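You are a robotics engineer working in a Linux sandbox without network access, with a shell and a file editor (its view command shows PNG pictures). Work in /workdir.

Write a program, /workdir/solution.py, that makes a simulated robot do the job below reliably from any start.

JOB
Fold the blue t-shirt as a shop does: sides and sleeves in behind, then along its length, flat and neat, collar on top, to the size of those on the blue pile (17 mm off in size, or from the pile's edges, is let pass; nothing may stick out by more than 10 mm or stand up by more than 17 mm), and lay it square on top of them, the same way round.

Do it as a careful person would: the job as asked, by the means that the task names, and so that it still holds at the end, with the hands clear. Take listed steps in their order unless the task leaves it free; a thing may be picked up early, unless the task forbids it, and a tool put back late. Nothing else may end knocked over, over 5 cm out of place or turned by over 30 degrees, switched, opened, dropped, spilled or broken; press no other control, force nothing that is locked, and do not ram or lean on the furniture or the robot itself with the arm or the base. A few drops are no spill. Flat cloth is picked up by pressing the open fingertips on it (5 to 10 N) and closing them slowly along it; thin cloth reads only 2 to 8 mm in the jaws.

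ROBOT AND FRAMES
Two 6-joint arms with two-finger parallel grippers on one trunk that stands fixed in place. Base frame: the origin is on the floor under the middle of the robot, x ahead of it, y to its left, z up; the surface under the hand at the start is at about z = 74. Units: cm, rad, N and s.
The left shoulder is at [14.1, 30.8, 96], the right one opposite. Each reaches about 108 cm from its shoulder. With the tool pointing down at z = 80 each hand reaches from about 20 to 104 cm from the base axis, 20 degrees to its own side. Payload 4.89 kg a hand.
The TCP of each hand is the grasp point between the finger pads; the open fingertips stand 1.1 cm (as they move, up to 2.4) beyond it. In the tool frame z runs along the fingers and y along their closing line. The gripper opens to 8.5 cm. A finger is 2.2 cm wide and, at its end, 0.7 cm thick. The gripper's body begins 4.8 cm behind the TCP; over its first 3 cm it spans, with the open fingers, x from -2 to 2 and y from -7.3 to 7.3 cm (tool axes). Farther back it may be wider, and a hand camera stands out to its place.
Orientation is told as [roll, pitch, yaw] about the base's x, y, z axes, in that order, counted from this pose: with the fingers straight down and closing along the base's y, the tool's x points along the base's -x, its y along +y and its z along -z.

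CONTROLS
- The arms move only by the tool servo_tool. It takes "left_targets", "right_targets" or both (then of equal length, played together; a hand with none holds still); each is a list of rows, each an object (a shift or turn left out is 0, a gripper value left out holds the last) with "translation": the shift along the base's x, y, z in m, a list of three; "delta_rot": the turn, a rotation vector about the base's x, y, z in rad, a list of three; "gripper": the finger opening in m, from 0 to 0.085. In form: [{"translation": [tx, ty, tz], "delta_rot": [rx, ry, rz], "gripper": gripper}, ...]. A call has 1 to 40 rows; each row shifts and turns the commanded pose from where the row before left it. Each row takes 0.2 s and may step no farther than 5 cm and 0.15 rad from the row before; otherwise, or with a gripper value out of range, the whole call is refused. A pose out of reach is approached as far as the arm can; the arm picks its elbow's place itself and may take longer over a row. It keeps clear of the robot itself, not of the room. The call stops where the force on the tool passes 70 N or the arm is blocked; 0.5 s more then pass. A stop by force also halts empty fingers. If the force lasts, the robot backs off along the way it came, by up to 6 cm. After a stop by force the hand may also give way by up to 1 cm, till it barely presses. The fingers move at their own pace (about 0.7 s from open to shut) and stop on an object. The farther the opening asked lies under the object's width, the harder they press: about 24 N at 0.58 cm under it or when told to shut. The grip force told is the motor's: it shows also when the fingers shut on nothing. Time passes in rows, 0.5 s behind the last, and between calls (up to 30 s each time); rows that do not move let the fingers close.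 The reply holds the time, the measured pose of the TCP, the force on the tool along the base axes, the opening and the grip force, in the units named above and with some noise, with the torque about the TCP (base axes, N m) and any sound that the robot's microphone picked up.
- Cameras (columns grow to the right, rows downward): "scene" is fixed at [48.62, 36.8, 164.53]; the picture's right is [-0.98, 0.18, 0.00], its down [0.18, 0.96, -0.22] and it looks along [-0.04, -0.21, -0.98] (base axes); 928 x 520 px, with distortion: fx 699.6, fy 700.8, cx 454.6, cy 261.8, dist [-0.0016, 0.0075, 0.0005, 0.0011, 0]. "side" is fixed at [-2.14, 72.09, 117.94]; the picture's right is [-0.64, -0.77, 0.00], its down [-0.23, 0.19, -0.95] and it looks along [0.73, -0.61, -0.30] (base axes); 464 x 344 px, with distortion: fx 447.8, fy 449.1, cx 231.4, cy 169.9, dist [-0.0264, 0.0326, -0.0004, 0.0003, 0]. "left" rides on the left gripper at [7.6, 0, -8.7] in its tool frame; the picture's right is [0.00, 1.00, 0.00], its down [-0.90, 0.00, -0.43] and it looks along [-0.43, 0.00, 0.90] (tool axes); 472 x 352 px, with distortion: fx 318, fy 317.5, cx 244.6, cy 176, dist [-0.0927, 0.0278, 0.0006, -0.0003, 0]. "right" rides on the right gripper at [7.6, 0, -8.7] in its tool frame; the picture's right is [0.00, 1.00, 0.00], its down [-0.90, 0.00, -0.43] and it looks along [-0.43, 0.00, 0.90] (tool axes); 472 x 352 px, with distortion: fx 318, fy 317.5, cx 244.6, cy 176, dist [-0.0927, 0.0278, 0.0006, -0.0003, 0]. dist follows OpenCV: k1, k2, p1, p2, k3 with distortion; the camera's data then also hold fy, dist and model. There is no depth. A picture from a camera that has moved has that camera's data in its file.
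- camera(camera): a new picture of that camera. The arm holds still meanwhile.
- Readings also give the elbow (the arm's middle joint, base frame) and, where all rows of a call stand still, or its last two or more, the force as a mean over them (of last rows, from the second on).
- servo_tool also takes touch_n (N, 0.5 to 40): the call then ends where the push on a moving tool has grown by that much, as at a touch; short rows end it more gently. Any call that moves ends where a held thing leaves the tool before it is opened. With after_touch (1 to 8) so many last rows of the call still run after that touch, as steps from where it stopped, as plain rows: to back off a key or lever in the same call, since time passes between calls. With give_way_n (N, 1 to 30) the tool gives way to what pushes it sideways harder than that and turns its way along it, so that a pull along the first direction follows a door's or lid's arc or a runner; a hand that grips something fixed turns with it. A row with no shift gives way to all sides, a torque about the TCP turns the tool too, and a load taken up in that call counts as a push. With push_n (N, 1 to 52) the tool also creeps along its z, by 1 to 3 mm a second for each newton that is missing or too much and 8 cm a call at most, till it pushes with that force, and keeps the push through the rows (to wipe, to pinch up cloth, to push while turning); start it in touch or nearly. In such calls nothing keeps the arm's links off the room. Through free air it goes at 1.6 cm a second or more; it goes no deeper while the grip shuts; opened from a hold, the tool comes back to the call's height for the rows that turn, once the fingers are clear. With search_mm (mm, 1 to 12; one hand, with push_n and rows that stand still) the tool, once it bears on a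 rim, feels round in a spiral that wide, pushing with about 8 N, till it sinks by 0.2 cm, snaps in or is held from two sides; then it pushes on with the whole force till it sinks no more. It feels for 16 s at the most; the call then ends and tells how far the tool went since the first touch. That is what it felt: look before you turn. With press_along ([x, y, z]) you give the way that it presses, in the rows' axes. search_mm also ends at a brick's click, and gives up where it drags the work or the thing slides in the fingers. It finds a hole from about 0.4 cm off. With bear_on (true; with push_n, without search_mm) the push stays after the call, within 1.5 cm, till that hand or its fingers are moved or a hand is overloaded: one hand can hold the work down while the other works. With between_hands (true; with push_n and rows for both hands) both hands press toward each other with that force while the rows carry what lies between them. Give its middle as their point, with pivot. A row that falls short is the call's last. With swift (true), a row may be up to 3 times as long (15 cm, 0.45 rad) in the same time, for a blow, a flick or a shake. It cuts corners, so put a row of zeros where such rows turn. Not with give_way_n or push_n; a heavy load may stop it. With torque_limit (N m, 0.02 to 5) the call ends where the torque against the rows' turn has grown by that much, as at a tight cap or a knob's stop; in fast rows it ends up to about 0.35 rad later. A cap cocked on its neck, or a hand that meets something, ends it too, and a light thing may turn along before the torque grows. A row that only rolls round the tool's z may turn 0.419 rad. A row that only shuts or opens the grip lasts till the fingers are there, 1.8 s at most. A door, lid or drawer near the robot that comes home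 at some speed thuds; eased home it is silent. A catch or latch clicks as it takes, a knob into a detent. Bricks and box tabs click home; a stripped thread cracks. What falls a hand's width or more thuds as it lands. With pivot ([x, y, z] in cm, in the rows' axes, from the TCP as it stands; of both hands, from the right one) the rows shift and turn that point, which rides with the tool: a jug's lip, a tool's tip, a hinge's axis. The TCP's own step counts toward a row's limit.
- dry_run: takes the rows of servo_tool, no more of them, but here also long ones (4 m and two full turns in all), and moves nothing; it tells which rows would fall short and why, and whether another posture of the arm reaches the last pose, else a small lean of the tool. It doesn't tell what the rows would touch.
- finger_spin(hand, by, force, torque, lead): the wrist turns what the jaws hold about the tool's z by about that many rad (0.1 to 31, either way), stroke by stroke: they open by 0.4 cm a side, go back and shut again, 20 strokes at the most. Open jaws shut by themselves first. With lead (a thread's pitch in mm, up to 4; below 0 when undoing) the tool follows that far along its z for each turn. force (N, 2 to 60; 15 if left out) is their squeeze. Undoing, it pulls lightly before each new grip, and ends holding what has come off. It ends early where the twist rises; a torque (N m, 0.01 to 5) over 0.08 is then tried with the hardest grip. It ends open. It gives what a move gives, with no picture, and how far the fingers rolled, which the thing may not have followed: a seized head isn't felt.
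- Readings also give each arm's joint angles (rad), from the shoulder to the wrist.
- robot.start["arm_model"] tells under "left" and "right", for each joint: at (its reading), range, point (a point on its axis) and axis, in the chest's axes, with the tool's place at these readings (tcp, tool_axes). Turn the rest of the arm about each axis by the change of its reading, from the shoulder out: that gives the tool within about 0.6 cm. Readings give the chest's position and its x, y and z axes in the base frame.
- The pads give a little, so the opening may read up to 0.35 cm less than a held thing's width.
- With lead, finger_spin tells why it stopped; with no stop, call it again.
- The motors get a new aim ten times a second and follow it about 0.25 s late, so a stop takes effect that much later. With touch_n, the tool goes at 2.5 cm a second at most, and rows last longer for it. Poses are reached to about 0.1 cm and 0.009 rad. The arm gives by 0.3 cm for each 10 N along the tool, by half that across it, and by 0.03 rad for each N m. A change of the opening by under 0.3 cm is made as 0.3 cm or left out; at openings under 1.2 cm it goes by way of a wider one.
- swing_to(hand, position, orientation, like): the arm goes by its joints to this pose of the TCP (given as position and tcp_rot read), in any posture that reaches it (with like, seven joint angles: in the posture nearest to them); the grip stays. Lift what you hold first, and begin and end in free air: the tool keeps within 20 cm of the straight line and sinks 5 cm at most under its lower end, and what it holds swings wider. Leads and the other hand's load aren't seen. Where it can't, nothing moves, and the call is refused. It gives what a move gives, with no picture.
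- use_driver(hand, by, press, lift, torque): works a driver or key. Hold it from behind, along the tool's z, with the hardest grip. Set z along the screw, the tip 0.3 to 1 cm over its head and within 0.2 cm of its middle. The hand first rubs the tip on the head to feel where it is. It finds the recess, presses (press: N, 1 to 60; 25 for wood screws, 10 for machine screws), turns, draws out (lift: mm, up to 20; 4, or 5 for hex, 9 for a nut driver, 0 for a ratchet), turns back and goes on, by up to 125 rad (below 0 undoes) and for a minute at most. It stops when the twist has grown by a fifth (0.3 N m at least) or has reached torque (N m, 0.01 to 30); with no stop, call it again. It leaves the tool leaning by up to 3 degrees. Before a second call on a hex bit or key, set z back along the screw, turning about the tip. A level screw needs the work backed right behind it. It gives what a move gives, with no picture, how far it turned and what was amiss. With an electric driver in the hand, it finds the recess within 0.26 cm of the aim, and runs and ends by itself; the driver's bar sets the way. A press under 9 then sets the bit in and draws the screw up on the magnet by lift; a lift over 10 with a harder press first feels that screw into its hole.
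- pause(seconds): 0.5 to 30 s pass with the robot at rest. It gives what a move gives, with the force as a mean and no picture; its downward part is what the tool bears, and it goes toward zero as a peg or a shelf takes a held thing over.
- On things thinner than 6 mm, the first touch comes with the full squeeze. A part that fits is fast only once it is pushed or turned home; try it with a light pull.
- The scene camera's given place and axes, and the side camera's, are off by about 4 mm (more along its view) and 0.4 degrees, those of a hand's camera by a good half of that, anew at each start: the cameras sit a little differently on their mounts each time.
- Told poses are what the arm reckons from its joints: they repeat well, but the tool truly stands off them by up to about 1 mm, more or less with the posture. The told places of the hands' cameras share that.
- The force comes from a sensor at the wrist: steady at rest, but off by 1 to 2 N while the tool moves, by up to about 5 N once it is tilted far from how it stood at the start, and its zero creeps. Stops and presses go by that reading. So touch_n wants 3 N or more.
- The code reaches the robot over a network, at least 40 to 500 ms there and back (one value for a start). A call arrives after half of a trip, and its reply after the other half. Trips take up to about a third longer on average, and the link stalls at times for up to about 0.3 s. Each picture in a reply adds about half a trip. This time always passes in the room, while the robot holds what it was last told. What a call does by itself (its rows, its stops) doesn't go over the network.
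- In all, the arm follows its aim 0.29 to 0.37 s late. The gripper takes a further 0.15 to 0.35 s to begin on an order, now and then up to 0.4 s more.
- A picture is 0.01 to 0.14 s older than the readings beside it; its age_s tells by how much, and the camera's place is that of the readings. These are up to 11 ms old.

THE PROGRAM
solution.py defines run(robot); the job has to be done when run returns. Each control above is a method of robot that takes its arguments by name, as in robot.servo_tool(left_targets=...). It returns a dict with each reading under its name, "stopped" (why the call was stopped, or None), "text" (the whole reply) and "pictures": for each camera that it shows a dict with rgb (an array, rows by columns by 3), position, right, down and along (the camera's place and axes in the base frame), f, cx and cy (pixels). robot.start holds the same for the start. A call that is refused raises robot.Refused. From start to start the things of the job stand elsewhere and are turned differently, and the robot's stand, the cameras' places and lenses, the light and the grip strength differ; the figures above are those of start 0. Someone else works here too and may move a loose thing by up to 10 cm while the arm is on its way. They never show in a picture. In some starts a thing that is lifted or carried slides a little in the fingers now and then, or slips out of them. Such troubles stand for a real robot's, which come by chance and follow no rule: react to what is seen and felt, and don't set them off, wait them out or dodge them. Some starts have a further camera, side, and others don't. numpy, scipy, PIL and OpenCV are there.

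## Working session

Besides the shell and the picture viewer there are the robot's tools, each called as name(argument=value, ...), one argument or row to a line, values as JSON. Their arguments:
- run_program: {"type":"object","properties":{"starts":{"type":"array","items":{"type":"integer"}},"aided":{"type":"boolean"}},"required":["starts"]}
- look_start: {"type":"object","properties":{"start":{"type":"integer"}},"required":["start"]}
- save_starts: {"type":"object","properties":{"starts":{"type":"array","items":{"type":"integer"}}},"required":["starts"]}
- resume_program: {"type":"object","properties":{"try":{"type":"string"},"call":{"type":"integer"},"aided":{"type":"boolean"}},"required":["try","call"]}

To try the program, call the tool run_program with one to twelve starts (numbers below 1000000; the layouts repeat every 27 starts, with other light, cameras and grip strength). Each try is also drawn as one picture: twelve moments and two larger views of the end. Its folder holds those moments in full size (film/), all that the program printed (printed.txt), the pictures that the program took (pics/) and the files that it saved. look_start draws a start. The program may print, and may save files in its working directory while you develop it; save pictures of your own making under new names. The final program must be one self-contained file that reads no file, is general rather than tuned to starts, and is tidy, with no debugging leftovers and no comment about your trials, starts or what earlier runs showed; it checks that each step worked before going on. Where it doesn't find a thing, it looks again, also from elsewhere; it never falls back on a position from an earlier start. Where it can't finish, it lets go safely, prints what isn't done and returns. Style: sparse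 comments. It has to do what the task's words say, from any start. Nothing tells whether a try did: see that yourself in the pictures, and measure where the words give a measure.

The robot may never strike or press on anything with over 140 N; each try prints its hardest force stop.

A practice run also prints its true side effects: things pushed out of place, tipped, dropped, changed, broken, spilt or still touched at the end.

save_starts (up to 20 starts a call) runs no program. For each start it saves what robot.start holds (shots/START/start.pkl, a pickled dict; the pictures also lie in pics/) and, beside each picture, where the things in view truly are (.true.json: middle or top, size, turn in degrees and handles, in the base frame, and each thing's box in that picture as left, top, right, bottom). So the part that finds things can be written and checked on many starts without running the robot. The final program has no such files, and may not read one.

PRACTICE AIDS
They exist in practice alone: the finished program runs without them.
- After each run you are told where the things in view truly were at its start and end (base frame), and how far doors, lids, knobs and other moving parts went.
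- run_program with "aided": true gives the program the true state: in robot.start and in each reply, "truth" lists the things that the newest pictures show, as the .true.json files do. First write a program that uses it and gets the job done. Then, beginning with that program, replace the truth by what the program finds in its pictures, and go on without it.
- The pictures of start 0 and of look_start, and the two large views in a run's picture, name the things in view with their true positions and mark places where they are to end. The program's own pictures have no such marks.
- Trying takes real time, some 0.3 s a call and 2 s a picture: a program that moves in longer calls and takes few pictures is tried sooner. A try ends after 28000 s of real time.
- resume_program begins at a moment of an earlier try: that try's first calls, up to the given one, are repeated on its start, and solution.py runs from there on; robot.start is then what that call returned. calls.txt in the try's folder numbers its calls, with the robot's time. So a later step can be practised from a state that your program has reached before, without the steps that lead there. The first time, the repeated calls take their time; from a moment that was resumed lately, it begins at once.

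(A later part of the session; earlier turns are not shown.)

```bash
cd /workdir; cat src/a_rig.py
```

```text
"""Spreads a crumpled t-shirt, folds it as a shop does and lays it on the pile. Lengths are in cm."""
import itertools

import cv2
import numpy as np
from scipy import ndimage as ndi
from scipy.spatial.transform import Rotation as Rot

HANDS = ("left", "right")
SIDE = {"left": 1, "right": -1}
OTHER = {"left": "right", "right": "left"}
TABLE = 74.0
FREE_DEPTH = 68.0
OPEN = 8.5
UP = np.array([0.0, 0.0, 1.0])
AHEAD = np.array([1.0, 0.0])
DOWN = np.diag([-1.0, 1.0, -1.0])
CAMERA_AT = np.array([7.6, 0.0, -8.7])
CAMERA_AXES = np.array([[0, -0.902, -0.431], [1, 0, 0], [0, -0.431, 0.902]])


class Trouble(Exception):
    pass


def norm(v):
    return np.linalg.norm(v, axis=-1)


def unit(v):
    v = np.asarray(v, float)
    return v / (norm(v) + 1e-12)


def perp(v):
    return np.array([-v[1], v[0]])


def heading(angle):
    return np.array([np.cos(angle), np.sin(angle)])


def bearing(v):
    return np.arctan2(v[1], v[0])


def wrap(angle):
    return (angle + np.pi) % (2 * np.pi) - np.pi


def at(xy, z):
    return np.array([xy[0], xy[1], z], float)


def cross(a, b):
    return np.array([a[1] * b[2] - a[2] * b[1], a[2] * b[0] - a[0] * b[2], a[0] * b[1] - a[1] * b[0]])


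def spin(axis, angle):
    return cv2.Rodrigues(unit(axis) * angle)[0]


def turn_between(R, S):
    return Rot.from_matrix(S @ R.T).as_rotvec()


def pointing(along, yaw=0.0):
    """The tool turned by yaw about the vertical, then leant the shortest way to point along."""
    along = unit(along)
    return spin(cross(-UP, along), np.arccos(np.clip(-along[2], -1, 1))) @ spin(UP, yaw) @ DOWN


def yaw_of(R):
    return bearing((DOWN @ pointing(R[:, 2]).T @ R)[:, 1]) - np.pi / 2


def tip_length(opening):
    return np.sqrt(5.75 ** 2 - (opening / 2 - 0.55) ** 2) - 3.3


def tip_pose(tip, R, opening=0.0):
    """The pose that sets the point between the fingertips on tip."""
    return tip - tip_length(opening) * R[:, 2], R


def footing(xy, R, opening=0.0):
    """The pose in which the fingertips stand on the table on either side of xy."""
    return tip_pose(at(xy, TABLE + 1.1 * abs(R[2, 0]) + (opening / 2 + 0.7) * abs(R[2, 1])), R, opening)


def nudge(by, **more):
    """A row that shifts the tool; it is never quite still, since a row that only works the fingers takes long."""
    return {"translation": (by / 100 + 1e-5 * UP).tolist(), **more}


class Box:
    """A rectangle seen from above; u runs across it to the left, v along it toward the collar."""

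    def __init__(self, middle, along, width=0.0, length=0.0, top=TABLE):
        self.middle, self.along, self.across = np.asarray(middle, float), unit(along), perp(unit(along))
        self.width, self.length, self.top = width, length, top

    def local(self, xy):
        return (xy - self.middle) @ np.array([self.across, self.along]).T

    def place(self, u, v):
        return self.middle + u * self.across + v * self.along

    def corners(self, margin=0.0):
        return np.array([self.place(u * (self.width / 2 + margin), v * (self.length / 2 + margin))
                         for u, v in ((1, 1), (1, -1), (-1, -1), (-1, 1))])

    def distance(self, points):
        outside = np.column_stack([abs(self.local(points[:, :2])), points[:, 2]])
        return norm(np.maximum(outside - [self.width / 2, self.length / 2, self.top], 0))


class Arm:
    """Closed-form model of one arm with its elbow up, for reach and clearance."""

    BALLS = ((7.0, 8), (5.0, 8), (5.5, 3), (5.0, 3), (4.8, 5), (2.4, 3), (2.8, 2), (1.6, 2))
    RADII = np.concatenate([np.full(n, radius) for radius, n in BALLS])
    ROD = np.concatenate([np.full(n, i) for i, (_, n) in enumerate(BALLS)])
    SHARE = np.concatenate([np.linspace(0, 1, n) for _, n in BALLS])[:, None]
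    HAND = np.array([[0, -3.8, -5.8], [0, 3.8, -5.8], [5, 0, -11], [8.3, 0, -10.3], [0, -1.5, 0], [0, 1.5, 0]])

    def __init__(self, hand, start):
        model = start["arm_model"][hand]
        point = np.array(model["point"]) + start["chest position"]
        across = unit(model["axis"][1])
        self.base = point[0]
        self.upper, self.fore = norm(cross(point[3] - point[1], across)), norm(cross(point[4] - point[3], across))
        self.offset = (point[5] - point[0]) @ across
        self.link = abs((point[6] - point[5]) @ unit(model["axis"][5]))
        self.tool = abs((np.array(model["tcp"]) + start["chest position"] - point[5]) @ unit(model["axis"][6]))

    def swing(self, p, R):
        d = (p - self.tool * R[:, 2] - self.base)[:2]
        return bearing(d) - np.arcsin(self.offset / max(norm(d), 28))

    def yaw(self, p, R):
        """The tool's yaw, counted so that it doesn't pass the last joint's stop."""
        swing = self.swing(p, R)
        return swing + wrap(yaw_of(R) - swing)

    def balls(self, p, R):
        """Balls (x, y, z, radius) that fill the arm at this pose, or None if it is out of reach."""
        wrist = p - self.tool * R[:, 2]
        out = at(heading(self.swing(p, R)), 0)
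        across = cross(UP, out)
        link = cross(R[:, 2], across)
        if norm((wrist - self.base)[:2]) < 28 or norm(link) < 0.4 or R[:, 0] @ unit(link) > 0.98:
            return None
        bend, inner = wrist - self.link * unit(link), self.offset * across
        fore = bend - inner
        run, rise = (fore - self.base) @ out, (fore - self.base)[2]
        span = np.hypot(run, rise)
        if not 20 < span < self.upper + self.fore - 1.0:
            return None
        lift = np.arctan2(rise, run) + np.arccos(
            (self.upper ** 2 + span ** 2 - self.fore ** 2) / (2 * self.upper * span))
        elbow = self.base + self.upper * (out * np.cos(lift) + UP * np.sin(lift))
        rods = np.vstack([self.base + inner, elbow + inner, elbow, fore, fore, bend, bend, wrist + 2 * unit(link),
                          wrist - 2 * R[:, 2], p - 9 * R[:, 2], p + self.HAND @ R.T]).reshape(-1, 2, 3)[self.ROD]
        return np.column_stack([rods[:, 0] + self.SHARE * (rods[:, 1] - rods[:, 0]), self.RADII])


def gap(a, b):
    return (norm(a[:, None, :3] - b[None, :, :3]) - a[:, None, 3] - b[None, :, 3]).min()


class Rig:
    """Moves the two arms along ways, which are lists of poses (position, rotation)."""

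    def __init__(self, robot):
        self.robot = robot
        self.last = robot.start
        self.arm = {hand: Arm(hand, robot.start) for hand in HANDS}
        self.wall = np.inf
        self.pile = None

    def pose(self, hand):
        R = Rot.from_euler("xyz", self.last[hand + "_tcp_rot"]).as_matrix() @ DOWN
        return np.array(self.last[hand + "_position"], float), R

    def push(self, hand):
        return self.last[hand + "_contact_force"][2]

    def opening(self, hand):
        return self.last[hand + "_opening"]

    def holds(self, hand, least=0.015):
        return least < self.opening(hand) < 2.5

    def picture(self, hand):
        return self.robot.camera(camera=hand)["pictures"][hand]

    def servo(self, rows, **options):
        try:
            self.last = self.robot.servo_tool(**{hand + "_targets": r for hand, r in rows.items()}, **options)
        except self.robot.Refused as refusal:
            raise Trouble(f"a move was refused: {refusal}") from refusal

    def balls(self, hand, pose):
        """The arm's balls at a pose that it reaches without touching table, wall or pile, else None."""
        b = self.arm[hand].balls(*pose)
        if b is None or (b[:, 0] + b[:, 3]).max() > self.wall or (b[8:-2, 2] - b[8:-2, 3]).min() < TABLE + 0.5:
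            return None
        return b if self.pile is None or (self.pile.distance(b) - b[:, 3]).min() > 0.5 else None

    def reaching(self, hand, p, R):
        """The pose at p, leant from R just as far as the arm needs to get there."""
        axis = cross(at(p - self.arm[hand].base, 0), UP)
        for lean in sorted(np.arange(-20, 28) * 0.04, key=abs):
            pose = p, spin(axis, lean) @ R
            if self.balls(hand, pose) is not None:
                return pose
        return p, R

    def steps(self, ways, speed):
        """Cuts the ways into steps of one row each, the hands in time with each other."""
        steps = {hand: [self.pose(hand)] for hand in ways}
        for i in range(max(map(len, ways.values()))):
            legs = {hand: (steps[hand][-1], way[min(i, len(way) - 1)]) for hand, way in ways.items()}
            yaws = {hand: [self.arm[hand].yaw(*pose) for pose in leg] for hand, leg in legs.items()}
            n = np.ceil(max(max(norm(q - p) / speed, np.hypot(np.ptp(yaws[hand]), norm(S[:, 2] - R[:, 2])) / 0.135, 0.1)
                            for hand, ((p, R), (q, S)) in legs.items()))
            for share in np.arange(1, n + 1) / n:
                aims = {hand: self.reaching(hand, p + share * (q - p), pointing(
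                    R[:, 2] + share * (S[:, 2] - R[:, 2]), np.interp(share, (0, 1), yaws[hand])))
                    for hand, ((p, R), (q, S)) in legs.items()}
                turns = {hand: turn_between(steps[hand][-1][1], S) for hand, (_, S) in aims.items()}
                parts = int(max(map(norm, turns.values())) / 0.148) + 1
                for hand, turn in turns.items():
                    p, R = steps[hand][-1]
                    steps[hand] += [(p + k * (aims[hand][0] - p), spin(turn, k * norm(turn)) @ R)
                                    for k in np.arange(1, parts + 1) / parts]
        return steps

    def follow(self, steps, grip=None, **options):
        """Plays the steps and tells whether the hands got to their ends."""
        rows = {hand: [{"translation": ((q - p) / 100).tolist(), "delta_rot": turn_between(R, S).tolist()}
                       for (p, R), (q, S) in zip(way, way[1:])] for hand, way in steps.items()}
        if grip is not None:
            for hand in rows:
                rows[hand][0]["gripper"] = grip / 100
        for i in range(0, max(map(len, rows.values())), 40):
            self.servo({hand: r[i:i + 40] for hand, r in rows.items()}, **options)
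            ends = {hand: way[min(i + 40, len(way) - 1)][0] for hand, way in steps.items()}
            if self.last["stopped"] or any(norm((self.pose(hand)[0] - p) * [1, 1, 0.5]) > 1.5 for hand, p in ends.items()):
                return False
        return True

    def move(self, ways, speed=4.8, **options):
        return self.follow(self.steps(ways, speed), **options)

    def clearance(self, steps):
        least = np.inf
        for poses in zip(*steps.values()):
            balls = [self.balls(hand, pose) for hand, pose in zip(steps, poses)]
            least = min(least, -1.0 if any(b is None for b in balls) else gap(*balls))
        return least

    def home(self, hand, y=0.0):
        """A pose well to the hand's own side of y."""
        return np.array([42.0, SIDE[hand] * np.clip(SIDE[hand] * y + 48, 42, 100), TABLE + 38]), DOWN

    def park(self, hand, way):
        """Where the other hand waits while this one goes that way."""
        other = OTHER[hand]
        return self.home(other, SIDE[other] * max(SIDE[other] * p[1] for p, _ in way))

    def spares_other(self, hand, way):
        idle = self.arm[OTHER[hand]].balls(*self.park(hand, way))
        return all(gap(idle, self.arm[hand].balls(*pose)) > 1 for pose in way)

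    def travel(self, goals, grip=None):
        """Takes empty hands to these poses, over all that is on the table and past each other."""
        def over(poses):
            return {hand: (at(p, max(p[2], TABLE + 14.5)), R) for hand, (p, R) in poses.items()}

        def differ(a, b):
            return any(norm(a[hand][0] - b[hand][0]) > 0.3 or norm(a[hand][1] - b[hand][1]).max() > 0.03 for hand in a)

        for _ in range(3):
            now = {hand: self.pose(hand) for hand in HANDS}
            first, last = over(now), over({**now, **goals})
            homes = {hand: self.home(hand) for hand in HANDS}
            detours = [[], [{**first, "left": last["left"]}], [{**first, "right": last["right"]}], [homes]]
            best = -np.inf, None
            for detour in detours:
                stops = [now, first, *detour, last, {**last, **goals}]
                stops = [b for a, b in zip(stops, stops[1:]) if differ(a, b)] or stops[-1:]
                steps = self.steps({hand: [stop[hand] for stop in stops] for hand in HANDS}, 4.8)
                best = max(best, (self.clearance(steps), steps), key=lambda option: option[0])
                if best[0] > 1:
                    break
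            if self.follow(best[1], grip=grip):
                return
        raise Trouble("the arms can't get to their place")

    def choose(self, jobs):
        """Shares one or two jobs, each a list of (cost, way), between the hands: the cheapest ways that are free."""
        def free(hand, job):
            found = []
            for cost, way in sorted(job, key=lambda option: option[0]):
                balls = list(itertools.takewhile(lambda b: b is not None, (self.balls(hand, pose) for pose in way)))
                if len(balls) == len(way) and (len(jobs) > 1 or self.spares_other(hand, way)):
                    found.append((cost - 0.004 * SIDE[hand] * way[0][0][1], way, balls))
                if len(found) == (1 if len(jobs) == 1 else 36):
                    break
            return found

        options = [(sum(o[0] for o in combo), order, combo) for order in itertools.permutations(HANDS, len(jobs))
                   for combo in itertools.product(*map(free, order, jobs))]
        best = np.inf, None
        for cost, order, combo in sorted(options, key=lambda option: option[0]):
            if cost >= best[0]:
                break
            room = min(map(gap, combo[0][2], combo[1][2])) if len(combo) == 2 else np.inf
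            cost += 0.3 * max(4.5 - room, 0)
            if room > 1 and cost < best[0]:
                best = cost, {hand: o[1] for hand, o in zip(order, combo)}
        return best[1]
```

```bash
cd /workdir; cat src/b_sight.py
```

```text
def project(pic, points):
    d = np.asarray(points, float) - pic["position"]
    depth = d @ np.asarray(pic["along"])
    x, y = (d @ np.asarray(pic[axis]) / np.maximum(depth, 1e-3) for axis in ("right", "down"))
    k1, k2, p1, p2, k3 = pic.get("dist", np.zeros(5))
    r2 = np.minimum(x * x + y * y, 1.5)
    radial = 1 + r2 * (k1 + r2 * (k2 + r2 * k3))
    u = pic["f"] * (x * radial + 2 * p1 * x * y + p2 * (r2 + 2 * x * x)) + pic["cx"]
    v = pic.get("fy", pic["f"]) * (y * radial + p1 * (r2 + 2 * y * y) + 2 * p2 * x * y) + pic["cy"]
    return np.where((depth > 1)[..., None], np.stack([u, v], -1), -1e4)


def camera_pose(eye, target, ahead=AHEAD):
    """The tool's pose that sets its camera at eye, looking at target, with ahead toward the fingers."""
    along = unit(target - eye)
    right = unit(cross(at(ahead, 0), along))
    R = Rot.from_matrix(np.column_stack([right, cross(along, right), along]) @ CAMERA_AXES.T).as_matrix()
    return eye - R @ CAMERA_AT, R


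def finger_blocks(pose, opening):
    p, R = pose
    y, z = opening / 2 - 0.15, tip_length(opening) + 0.15
    spans = (((-1.25, 1.25), (y, y + 1.2), (z - 4.3, z)), ((-1.2, 1.2), (y, y + 2.1), (z - 5.9, z - 2.2)),
             ((-1.7, 1.7), (y, y + 3.5), (z - 6.3, z - 4.1)))
    return [p + np.array(list(itertools.product(*span))) * [1, side, 1] @ R.T for span in spans for side in (-1, 1)]


def unhidden(pic, blocks):
    """The pixels of a picture that none of the blocks (corners of convex bodies) covers."""
    free = np.full(pic["rgb"].shape[:2], 255, np.uint8)
    for corners in blocks:
        pixels = project(pic, corners)
        if abs(pixels).max() < 9000:
            cv2.fillConvexPoly(free, cv2.convexHull(pixels.astype(np.int32)), 0)
    return free


class Plan:
    """A picture redrawn as seen from straight above, on a level plane; rows run along x, columns along y."""

    def __init__(self, pic, free, middle, z, plain=None, half=45.0, cell=0.2):
        self.eye, self.z, self.cell = np.asarray(pic["position"], float), z, cell
        self.origin = np.asarray(middle[:2], float) - half
        n = int(2 * half / cell)
        self.xy = self.origin + cell * np.stack(np.mgrid[:n, :n], -1)
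        u, v = project(pic, np.dstack([self.xy, np.full((n, n), z)])).astype(np.float32).transpose(2, 0, 1)
        self.rgb = cv2.remap(pic["rgb"], u, v, cv2.INTER_LINEAR, borderMode=cv2.BORDER_REPLICATE)
        self.seen = cv2.remap(free, u, v, cv2.INTER_LINEAR) > 250
        r, g, b = cv2.GaussianBlur(self.rgb.astype(np.float32), (0, 0), 0.7).transpose(2, 0, 1) + 6
        self.grey = (r + g + b) / 3
        blueness = (b - r) / (b + r)
        if plain is None or half > 20:
            plain = np.median(blueness[self.seen & (self.grey >= np.percentile(self.grey[self.seen], 65))])
        self.plain = plain
        blueness -= plain
        self.motif = self.seen & (blueness < -0.22) & (self.grey > 50)
        blue = ndi.binary_opening(self.seen & (blueness > 0.27), iterations=2)
        around_motif = ndi.binary_dilation(self.motif, iterations=round(0.9 / cell))
        self.cloth = ndi.binary_fill_holes(blue | around_motif & ndi.binary_closing(blue, iterations=round(5 / cell)))

    def patches(self, least=90.0):
        labels, n = ndi.label(self.cloth)
        areas = np.bincount(labels.ravel()) * self.cell ** 2
        return [Patch(self, labels == i) for i in range(1, n + 1) if areas[i] > least]

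    def sample(self, field, xy):
        index = (np.asarray(xy, float) - self.origin) / self.cell
        return ndi.map_coordinates(field.astype(np.float32), np.moveaxis(index, -1, 0), order=1, mode="nearest")

    def near_edge(self):
        """(certainty, x) of the table's edge on the robot's side: a step from dark floor to light top."""
        grey = np.log(self.grey)
        usable = self.seen & ~ndi.binary_dilation(self.cloth, iterations=round(3 / self.cell))
        usable = usable[4:] & usable[:-4]
        step = np.where(usable, np.clip(grey[4:] - grey[:-4], -0.3, 0.3), 0).sum(1)
        step = ndi.uniform_filter1d(step / np.maximum(usable.sum(1), 40 / self.cell), 3)
        x = self.xy[2:-2, 0, 0]
        row = np.where((x > 17.5) & (x < 70), step, 0).argmax()
        return step[row], x[row]


class Patch:
    """One patch of cloth in a plan."""

    def __init__(self, plan, mask):
        self.plan, self.mask = plan, mask
        self.area = mask.sum() * plan.cell ** 2
        self.middle = plan.xy[mask].mean(0)
        line = max(cv2.findContours(mask.astype(np.uint8), cv2.RETR_EXTERNAL, cv2.CHAIN_APPROX_NONE)[0], key=len)
        self.outline = (plan.origin + plan.cell * line[:, 0, ::-1]).astype(np.float32)
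        rim = ndi.binary_dilation(mask, iterations=3)
        self.whole = plan.seen[rim].all() and not (rim[[0, -1]].any() or rim[:, [0, -1]].any())
        motif = plan.motif & mask
        self.motif = plan.xy[motif].mean(0) if motif.sum() * plan.cell ** 2 > 8 else None
        self.squareness = self.area / np.prod(cv2.minAreaRect(self.outline)[1])

    def tips(self):
        return cv2.approxPolyDP(cv2.convexHull(self.outline), 0.4, True)[:, 0].astype(float)

    def ends(self):
        d = norm(self.outline[:, None] - self.outline[None])
        return self.outline[list(np.unravel_index(d.argmax(), d.shape))].astype(float)

    def inward(self, tip, reach=4.0):
        inside = self.plan.xy[self.mask]
        return unit(inside[norm(inside - tip) < reach].mean(0) - tip)

    def extent(self, box, axis, sign, places):
        """How far the patch goes from the box's middle along +-u (axis 0) or +-v (1), at places on the other axis."""
        q = box.local(self.outline)
        near = abs(q[:, 1 - axis] - np.asarray(places, float)[..., None]) < 0.25
        return np.where(near, sign * q[:, axis], -50).max(-1) + self.plan.cell / 2

    def squared(self, box, rows):
        """The box moved and turned to lie midway between the patch's sides at these rows."""
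        for _ in range(2):
            left, right = self.extent(box, 0, 1, rows), self.extent(box, 0, -1, rows)
            slope, shift = np.polyfit(rows, (left - right) / 2, 1)
            box = Box(box.place(shift, 0), box.along + slope * box.across, np.median(left + right))
        return box

    def box(self, toward):
        """The rectangle of a folded shirt whose collar lies about toward that way."""
        middle, size, angle = cv2.minAreaRect(self.outline)
        turns = max(range(4), key=lambda k: heading(np.radians(angle + 90 * k)) @ toward)
        box = self.squared(Box(middle, heading(np.radians(angle + 90 * turns))), np.linspace(-0.36, 0.3, 20) * size[turns % 2])
        columns = np.linspace(-0.4, 0.4, 40) * box.width
        low, high = np.median(self.extent(box, 1, -1, columns)), self.extent(box, 1, 1, columns).max()
        return Box(box.place(0, (high - low) / 2), box.along, box.width, high + low)

    def hems(self):
        """(fit, box) of the patch's ends as wide as a hem, the squarest first; the box's middle is the hem's middle."""
        u, v = np.meshgrid(np.arange(-22, 22, 0.5), np.arange(-4, 19, 0.5))
        found = []
        for a, b in itertools.permutations(self.tips(), 2):
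            box = Box((a + b) / 2, perp(b - a), norm(b - a))
            if 22 < box.width < 34 and box.local(self.middle)[1] > 7 and box.local(self.outline)[:, 1].min() > -6:
                cloth = self.plan.sample(self.mask, box.place(u[..., None], v[..., None])) > 0.5
                model = (v > 0) & (abs(u) < box.width / 2 + 0.05 * v)
                found.append(((cloth & model).sum() / (cloth | model).sum(), box))
        found.sort(key=lambda option: -option[0])
        return [(fit, box) for i, (fit, box) in enumerate(found) if all(box.along @ b.along < 0.8 for _, b in found[:i])]

    def corner(self, box, side):
        """The patch's corner at that end of the hem."""
        q = box.local(self.outline)
        return self.outline[np.where(q[:, 1] < 8, side * q[:, 0] - q[:, 1], -99).argmax()].astype(float)

    def spread(self, hem):
        """The box of a spread shirt, with its middle on the hem and its whole length."""
        box = self.squared(hem, np.linspace(2, 21, 20))
        low = np.median(self.extent(box, 1, -1, np.linspace(-11, 11, 23)))
        return Box(box.place(0, -low), box.along, box.width, box.local(self.outline)[:, 1].max() + low)


def crossing(first, second):
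    """Where the sight lines to the motif in two patches meet."""
    eyes = [patch.plan.eye for patch in (first, second)]
    rays = [at(patch.motif, patch.plan.z) - eye for patch, eye in zip((first, second), eyes)]
    share = np.linalg.lstsq(np.column_stack([rays[0], -rays[1]]), eyes[1] - eyes[0], rcond=None)[0]
    return eyes[0] + share[0] * rays[0]


def relief(views, box, cell=0.25):
    """(places, heights) of the cloth on box, found where its grain agrees in all views (picture, free pixels)."""
    u, v = np.meshgrid(np.arange(1, box.width - 1, cell), np.arange(1, box.length - 3, cell))
    xy = box.place(u[..., None] - box.width / 2, v[..., None] - box.length / 2)
    grains = []
    for pic, free in views:
        grey = np.log(pic["rgb"].astype(np.float32).sum(2) + 10)
        grain = cv2.GaussianBlur(grey, (0, 0), 0.8) - cv2.GaussianBlur(grey, (0, 0), 3.5)
        grains.append(grain * (free > 0) / np.sqrt(cv2.GaussianBlur(grain ** 2, (0, 0), 2.5) + 1e-5))
    levels, scores = box.top + np.arange(0, 6.5, 0.1), []
    for z in levels:
        points = np.dstack([xy, np.full(u.shape, z)])
        seen = np.array([cv2.remap(grain, project(pic, points).astype(np.float32), None, cv2.INTER_LINEAR)
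                         for (pic, _), grain in zip(views, grains)])
        joint, single = (cv2.GaussianBlur(x, (0, 0), 0.6 / cell) for x in (seen.sum(0) ** 2, (seen ** 2).sum(0)))
        scores.append((joint - single) / ((len(views) - 1) * single + 1e-3))
    score = np.max(scores, 0)
    sure = score >= 0.5 * np.median(score)
    return xy[sure], ndi.median_filter(levels[np.argmax(scores, 0)], 5)[sure]
```

```bash
cd /workdir; sed -n 1,360p src/c_job.py
```

```text
SHIRT_LENGTH = 42.5
HEM_WIDTH = 30.8
BODY_WIDTH = 32.2
ATTEMPTS = 4

# Drawing the folded shirt onto the pile widens it, turns it and shifts its upper half; these make up for that.
SIDE_ALLOWANCE = -0.55
LENGTH_ALLOWANCE = 1.8
SKEW = 0.8
DRAG_TURN = 0.085
DRAG_LAG = 1.6
DRAG_OPENING = 5.5


def stances(across, twists=(0.0,)):
    """(cost, R) for tools that close about along across, upright or leant about that line."""
    for twist, lean, half in itertools.product(twists, np.arange(-4, 5), (0, np.pi)):
        yaw = wrap(bearing(across) - np.pi / 2 + twist + half)
        yield abs(twist) + 0.25 * abs(lean) + 0.08 * abs(yaw), spin(UP, yaw) @ DOWN @ spin([0, 1, 0], 0.16 * lean)


def pinch_job(xy, inward, opening, level=0.0):
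    """Ways that pinch the cloth at xy, that far above the table, and lift it."""
    job = []
    for cost, R in stances(inward, (0, 0.3, -0.3, 0.6, -0.6, 0.9, -0.9, 1.25, -1.25, 1.57)):
        poses = footing(xy, R, opening), footing(xy, R), footing(xy, R)
        job.append((cost, [(p + (level + lift) * UP, R) for (p, _), lift in zip(poses, (0, 0, 7))]))
    return job


def fold_job(edge, inward, beyond, drift, twists, land, bite, opening, scoop, wipe):
    """Ways that pinch the cloth's edge, take it over a crease that far in and stroke it down."""
    grip, arm = edge + bite * inward, beyond - bite
    axis = cross(at(inward, 0), -UP)
    job = []
    for (cost, upright), last in itertools.product(stances(inward, twists), (0.5, 0.2, -0.1)):
        closing = upright[:2, 1] * np.sign(upright[:2, 1] @ inward)
        R = spin(cross(at(closing, 0), UP), scoop) @ upright
        floor = TABLE + 1.1 * abs(upright[2, 0])
        way = [footing(grip - (opening / 2 - 1.5 * scoop) * closing, R, opening), footing(grip - 0.15 * closing, R)]
        for s in np.linspace(0, 1, 7)[1:]:
            cos = np.cos(np.pi * s)
            xy = grip + arm * (1 - cos * (0.75 + 0.25 * abs(cos))) * inward + min(2 * s, 1) * drift
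            z = floor + 0.8 * arm * np.sin(np.pi * s) + land * s
            way.append(tip_pose(at(xy, z), spin(axis, s * (last + scoop)) @ R))
        R = spin(axis, min(last, 0)) @ upright
        way += [tip_pose(at(xy + d * inward, floor + z), R)
                for d, z in ((0, wipe), (bite + 1.5, wipe), (bite + 2.5, 6))]
        job.append((cost + 2 * (0.5 - last), way))
    return job


def widths(patch, shirt, rows):
    return patch.extent(shirt, 0, 1, rows) + patch.extent(shirt, 0, -1, rows)


def lies_flat(patch, shirt, slack):
    """Tells whether the shirt lies on its front with its full width, its shoulders and its sleeves out."""
    missing = BODY_WIDTH - widths(patch, shirt, np.arange(2, 21))
    shoulders = patch.extent(shirt, 1, 1, [-12, -7.5, -4, 4, 7.5, 12]) / SHIRT_LENGTH
    sleeves = [patch.extent(shirt, 0, side, np.arange(26, 34)).max() for side in (1, -1)]
    log("flat?", missing[::3], shirt.length, shoulders, np.array(sleeves), patch.area)  #D
    return (patch.motif is None and abs(shirt.along[0]) > 0.96 and shirt.length > SHIRT_LENGTH - 1.0 - slack / 2
            and abs(missing).mean() < 0.55 + slack and abs(missing).max() < 1.1 + slack
            and min(sleeves) > 0.4 * SHIRT_LENGTH and (shoulders > [0.85, 0.89, 0.94, 0.94, 0.89, 0.85]).all())


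def loose_corners(patch, trail):
    """Two corners of a shirt that was laid down trailing that way, at the end that hung free."""
    tips = patch.tips()
    for angles in ((0.8, -0.8), (0, 1.75)) if trail is not None else ():
        corners = [tips[(tips @ heading(bearing(trail) + angle)).argmax()] for angle in angles]
        if norm(corners[0] - corners[1]) > 20:
            return corners
    return patch.ends()


class Folder:
    def __init__(self, robot):
        self.rig = Rig(robot)
        self.edge = self.pile = self.spot = self.seen_at = self.trail = None
        self.plain = {}
        self.misses = 0
        self.on_pile = False

    # Looking

    def plan(self, hand, middle, z, hide_pile=True, pic=None, **size):
        rig = self.rig
        pic = pic or rig.picture(hand)
        blocks = finger_blocks(rig.pose(hand), rig.opening(hand))
        if hide_pile and self.pile:
            blocks.append(np.array([at(xy, h) for xy in self.pile.corners(1.2) for h in (TABLE, self.pile.top)]))
        plan = Plan(pic, unhidden(pic, blocks), middle, z, self.plain.get(hand), **size)
        self.plain[hand] = plan.plain
        return plan

    def viewpoint(self, hand, target, height, ahead=AHEAD):
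        """(how far it stands back, pose) of the nearest view from above that the hand can take."""
        home = unit(self.rig.arm[hand].base[:2] - target)
        for back in sorted(np.arange(-20, 70, 2.0), key=abs):
            p, R = camera_pose(at(target + back * home, TABLE + height), at(target + 0.12 * height * ahead, TABLE), ahead)
            if all(self.rig.balls(hand, (p + d * at(-home, 1), R)) is not None for d in (-1, 1)):
                return abs(back), (p, R)
        return np.inf, self.rig.home(hand)

    def hover(self, target, height, ahead):
        """Sets a hand over a place, to look down on it, while the other keeps out of the way; gives the hand."""
        views = {hand: self.viewpoint(hand, target, height, ahead) for hand in HANDS}
        hand = min(HANDS, key=lambda h: views[h][0] - 0.1 * SIDE[h] * (target[1] + 12))
        self.rig.travel({hand: views[hand][1], OTHER[hand]: self.rig.home(OTHER[hand], target[1])}, grip=OPEN)
        return hand

    def look(self, target, height, z, ahead=AHEAD, **options):
        return self.plan(self.hover(target, height, ahead), target, z, **options)

    def find(self, guess, height, z, what="shirt", **options):
        """The patch of cloth nearest to guess, looked at again from elsewhere till all of it shows."""
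        for rise, shift in ((0, (0, 0)), (4, (0, 0)), (10, (4, -6)), (16, (-4, 8))):
            patches = self.look(guess + shift, min(height + rise, 72), z, **options).patches()
            if patches:
                patch = min(patches, key=lambda p: norm(p.middle - guess))
                if patch.whole:
                    return patch
                guess = patch.middle
        if not patches:
            raise Trouble(f"the {what} is not to be seen")
        return patch

    def shirt(self, height=62.0, z=0.4):
        patch = self.find(self.seen_at, height, TABLE + z)
        self.seen_at = patch.middle
        return patch

    def survey(self):
        """Finds the table's near edge, the pile and the loose shirt, and picks the spot to work on."""
        things, edges = [], []
        for out, left, right in ((0, 50, -10), (34, 50, -10), (22, 85, 20), (22, 5, -60)):
            x = max(38.0, self.edge + out) if self.edge else 38.0 + out / 2
            places = {"left": np.array([x, left]), "right": np.array([x, right])}
            self.rig.travel({hand: self.viewpoint(hand, places[hand], 62.0)[1] for hand in HANDS}, grip=OPEN)
            for hand in HANDS:
                pic = self.rig.picture(hand)
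                edges.append(self.plan(hand, places[hand] + [12, 0], TABLE, pic=pic, half=48, cell=0.4).near_edge())
                things += self.plan(hand, places[hand] + [12, 0], TABLE + 4, pic=pic, half=56, cell=0.3).patches()
            log("survey", np.array(edges), [(np.round(t.middle).tolist(), int(t.area), bool(t.whole), t.motif is not None, round(float(t.squareness), 2)) for t in things])  #D
            if max(edges)[0] > 0.1:
                self.edge = max(edges)[1]
                self.rig.wall = self.edge + FREE_DEPTH
            pile = max((t for t in things if t.motif is not None), key=lambda t: t.squareness + t.whole, default=None)
            loose = [t for t in things if pile and norm(t.middle - pile.middle) > 17]
            if self.edge and loose:
                self.seen_at = max(loose, key=lambda t: t.area).middle
                self.measure_pile(pile.middle)
                y = min(0.0, self.pile.corners()[:, 1].min() - 29)
                clear_of_arms = 18 + np.sqrt(max(29 ** 2 - max(30 - abs(y), 0) ** 2, 16 ** 2))
                self.spot = np.array([max(np.clip(46, self.edge + 2.5, self.edge + 9), clear_of_arms), y])
                log("edge, spot", self.edge, self.spot)  #D
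                return
        raise Trouble("the table, the pile and the shirt were not all found")

    def measure_pile(self, guess):
        """Measures the pile's top shirt; its height comes from two views of its motif."""
        def view(target, height, z, **options):
            patch = self.find(target, height, z, "pile", hide_pile=False, **options)
            if patch.motif is None:
                raise Trouble("the pile's top shirt doesn't show")
            return patch

        if self.pile is None:
            aside = self.look(guess + [0, -16], 50.0, TABLE + 5, hide_pile=False).patches()
            above = view(guess, 50.0, TABLE + 5)
            aside = [p for p in aside if p.motif is not None and norm(p.motif - above.motif) < 6]
            if not aside:
                raise Trouble("the pile's height can't be told")
            top = crossing(above, aside[0])[2] + 0.7
            box = above.box(above.middle - above.motif)
        else:
            top, box = self.pile.top, self.pile
        for _ in range(3):
            patch = view(box.middle, top - TABLE + 34, top - 1.7, ahead=box.along if box.along[0] > 0 else -box.along)
            before, box = box, patch.box(patch.middle - patch.motif)
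            if norm(box.middle - before.middle) < 3:
                break
        box.top = top
        self.pile = box
        self.rig.pile = Box(box.middle, box.along, box.width + 1.5, box.length + 1.5, top)
        log("pile", box.middle, np.degrees(bearing(box.along)), box.width, box.length, top, box.local(patch.motif))  #D

    def bump(self, box):
        """(height, place) of the highest part of the folded shirt on box, over the rest of it."""
        rig = self.rig
        ahead = box.along * np.sign(box.along[0])
        hand = self.hover(box.middle, box.top - TABLE + 33, ahead)
        p, R = rig.pose(hand)
        views = []
        for forth, aside in ((0, 0), (-3, 5), (2, 6), (2, -6), (-3, -5)):
            pose = p + at(forth * ahead + aside * perp(ahead), 0), R
            if rig.balls(hand, pose) is not None and rig.move({hand: [pose] * 2}):
                pic = rig.picture(hand)
                views.append((pic, unhidden(pic, finger_blocks(rig.pose(hand), OPEN))))
        if len(views) < 2:
            raise Trouble("the folded shirt can't be seen from enough sides")
        xy, z = relief(views, box)
        log("bump", z.max() - np.median(z), np.median(z) - box.top, box.local(xy[z.argmax()]), len(views))  #D
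        return z.max() - np.median(z), xy[z.argmax()]

    def unmoved(self, patch, hand, xy):
        """Tells whether the cloth under the hand still lies as it did in patch."""
        plan = self.plan(hand, xy, patch.plan.z, half=10)
        near = plan.seen & (norm(plan.xy - xy) < 5.5)
        changed = (plan.cloth != (patch.plan.sample(patch.mask, plan.xy) > 0.5))[near]
        log("changed", float(changed.mean()) if changed.size else None, changed.size)  #D
        return changed.sum() <= 0.3 * changed.size

    # Handling

    def press(self, ways, opening, patch, push):
        """Sets the open fingertips on the first pose of each way; gives the rows that bring the push to that force.

        Gives None if the cloth no longer lies as it did in patch."""
        rig = self.rig
        others = {OTHER[h]: rig.park(h, way) for h, way in ways.items()}
        rig.travel({**others, **{h: (way[0][0] + 6 * UP, way[0][1]) for h, way in ways.items()}}, grip=opening)
        hand, way = next(iter(ways.items()))
        if patch and not self.unmoved(patch, hand, way[1][0][:2]):
            return self.press(ways, opening, None, push) if norm(self.shirt().middle - patch.middle) < 1.2 else None
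        zero = {h: rig.push(h) for h in ways}
        rig.move({h: [(way[0][0] + d * UP, way[0][1]) for d in (1.0, 0.12)] for h, way in ways.items()}, speed=2.5)
        return {h: [nudge(np.clip(0.035 * (rig.push(h) - zero[h] - push), -0.25, 0.8) * UP)] for h in ways}

    def grasp(self, ways, opening, patch=None, push=6.5, least=0.08):
        """Presses the open fingertips on the first pose of each way and shuts them on the way to the second."""
        rows = self.press(ways, opening, patch, push)
        if rows is None:
            return False
        openings = np.linspace(opening, 0, 6)
        for h, ((p, R), (q, _), *_) in ways.items():
            tips = np.linspace(p + tip_length(opening) * R[:, 2], q + tip_length(0) * R[:, 2], 6)
            shifts = np.diff(tips - tip_length(openings)[:, None] * R[:, 2], axis=0)
            rows[h] += [*(nudge(d, gripper=w / 100) for d, w in zip(shifts, openings[1:])), nudge(0)]
        self.rig.servo(rows)
        if all(self.rig.holds(h, least) for h in ways):
            return True
        self.let_go(ways, opening)
        return False

    def let_go(self, hands, opening=4.0):
        poses = {h: self.rig.pose(h) for h in hands}
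        self.rig.move({h: [(p + d * UP, R) for d in (0.1, 0.2, 0.3, 0.4, 6)] for h, (p, R) in poses.items()}, grip=opening)

    def set_down(self):
        """Lowers what the hands still hold, drawing it out along the table, and lets it go."""
        rig = self.rig
        poses = {h: rig.pose(h) for h in HANDS if rig.opening(h) < 2.5}
        self.trail = None
        if poses and self.spot is not None:
            x, _, z = np.mean([p for p, _ in poses.values()], 0)
            drop = max(z - self.pile.top - 4, 0)
            sweep = np.clip(x + 0.8 * drop * np.sign(self.spot[0] + 21 - x), self.spot[0], max(x, self.spot[0] + 36)) - x
            rig.move({h: [rig.reaching(h, p + [sweep if drop else 0, 0, -drop], R)] for h, (p, R) in poses.items()})
            self.let_go(poses)

    def carry(self, ways, speed, **options):
        """Moves hands that hold cloth and checks that they still do."""
        arrived = self.rig.move(ways, speed, **options)
        if not all(map(self.rig.holds, ways)) or not (arrived or "touch_n" in options):
            self.set_down()
            raise Trouble("the shirt slipped from the fingers or the arm was stopped")

    def release(self, ways, opening=3.0):
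        """Opens the fingers and goes on through the last three poses of each way."""
        self.rig.move({h: [self.rig.pose(h)] * 3 + way[-3:] for h, way in ways.items()}, speed=1.5, grip=opening)

    def fold(self, ways, patch, opening, speed):
        """Makes a fold; tells whether the cloth was there to be pinched."""
        if not self.grasp(ways, opening, patch):
            return False
        self.carry({h: way[2:-3] for h, way in ways.items()}, speed)
        self.release(ways)
        return True

    def slide(self, box, path, turn=0.0, thick=3.0):
        """Presses on cloth with open fingers and slides it, turning it by turn, with its middle along path."""
        rig = self.rig
        shares = np.cumsum(norm(np.diff([box.middle, *path], axis=0)) + 0.1)
        shares /= shares[-1]
        best = np.inf, None, None
        for hand, back, side, start in itertools.product(HANDS, (0, 3, 6), (0, 1), np.arange(-6, 7) * np.pi / 6):
            whole = turn - side * 2 * np.pi * np.sign(turn)
            over = 0.3 * np.clip(whole / 0.6, -1, 1)
            yaw = rig.arm[hand].swing(at(path[-1], 0), DOWN) + start - whole
            cost = 0.1 * back + 0.4 * abs(whole) + 0.03 * abs(start - whole / 2) - 0.004 * SIDE[hand] * path[-1][1]
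            way = []
            for xy, turned in zip([box.middle, *path, path[-1]], [0, *(whole + over) * shares, whole]):
                p = at(xy - back * heading(bearing(box.along) + turned), TABLE + 2.2)
                if cost >= best[0] or abs(yaw + turned - rig.arm[hand].swing(p, DOWN)) > 2.8:
                    break
                p, R = rig.reaching(hand, p, spin(UP, yaw + turned) @ DOWN)
                if rig.balls(hand, (p, R)) is None:
                    break
                cost += np.arccos(min(-R[2, 2], 1)) / len(path) + 4 * abs(R[2, 1])
                way.append((p, R))
            if len(way) == len(path) + 2 and cost < best[0] and rig.spares_other(hand, way):
                best = cost, hand, way
        _, hand, way = best
        if way is None:
            raise Trouble("the shirt can't be slid to its place")
        log("slide", hand, best[0], box.middle, np.array(path[-1]), turn)  #D
        p, R = way[0]
        rig.travel({hand: (at(p, TABLE + thick + 2), R), OTHER[hand]: rig.park(hand, way)}, grip=OPEN)
        rig.move({hand: [(at(p, TABLE + 0.5), R)]}, speed=0.4, touch_n=3)
        z = rig.pose(hand)[0][2]
        rig.move({hand: [(at(q, z), S) for q, S in way[1:-1] + way[-2:]]}, speed=3.0, push_n=4.0, press_along=[0, 0, -1])
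        p, R = rig.pose(hand)
        rig.move({hand: [(p + 9 * UP, R)]})
        self.seen_at = np.array(path[-1])

    # Spreading

    def hang_and_lay(self, way, by_hem):
        """Lifts the shirt with both hands, draws it taut and lays it down with a sweep along way * x."""
        rig = self.rig
        held = {h: rig.pose(h) for h in HANDS}
        line = (held["left"][0] - held["right"][0])[:2]
        yaws = {h: np.clip(wrap(yaw_of(R) + np.pi / 2 - bearing(line)), -2.2, 2.2) for h, (_, R) in held.items()}
        near, y = self.spot
        length, widest = (SHIRT_LENGTH - 3.5, HEM_WIDTH + 0.4) if by_hem else (SHIRT_LENGTH - 4.5, 48)
        end = near + (2 if way < 0 else length + 4)
        begin, top = end - way * (length + 9), TABLE + length + 5
        dip = by_hem and way < 0

        def both(x, z, span, lean=0.0):
            keys = {}
            for h in HANDS:
                for back in np.arange(0, 30):
                    p = np.array([x + back * np.sign(60 - x), y + SIDE[h] * span / 2, z])
                    keys[h] = rig.reaching(h, p, pointing([lean, 0, -1], yaws[h]))
                    if rig.balls(h, keys[h]) is not None:
                        break
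            if abs(keys["left"][0][0] - keys["right"][0][0]) > 0.5:
                return both(max((key[0][0] for key in keys.values()), key=lambda k: abs(k - x)), z, span, lean)
            return keys

        def follow(*keys, speed=4.4, **options):
            self.carry({h: [key[h] for key in keys] for h in HANDS}, speed, **options)

        x = np.clip(near + 18 if dip else begin, 50, 78)
        follow({h: rig.reaching(h, p + 14 * UP, R) for h, (p, R) in held.items()}, both(x, top, norm(line)), speed=4.8)
        follow({h: (at([p[0], y + SIDE[h] * widest / 2], p[2]), R) for h in HANDS for p, R in [rig.pose(h)]}, speed=0.35, touch_n=3.5)
        span = norm(rig.pose("left")[0] - rig.pose("right")[0]) - 0.8
        log("span", span, way, by_hem)  #D
        keys = [both(x + 4, top - 5, span), both(begin - 2, top - 25, span, -0.1)] if dip else []
        follow(*keys, both(begin, top, span), both(begin + way * 4, top - 5, span),
               both(begin + way * (0.55 * length + 4), top - 5 - length / 2, span, -way * 0.2),
               both(end - way * 4, TABLE + 5, span, -way * 0.5), both(end, TABLE + 3, span, -way * 0.5))
        if by_hem:
            keys = [both(end + way * d, TABLE + z, span) for d, z in ((-1.2, 3.2), (3, 3.2), (4, 9))]
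```

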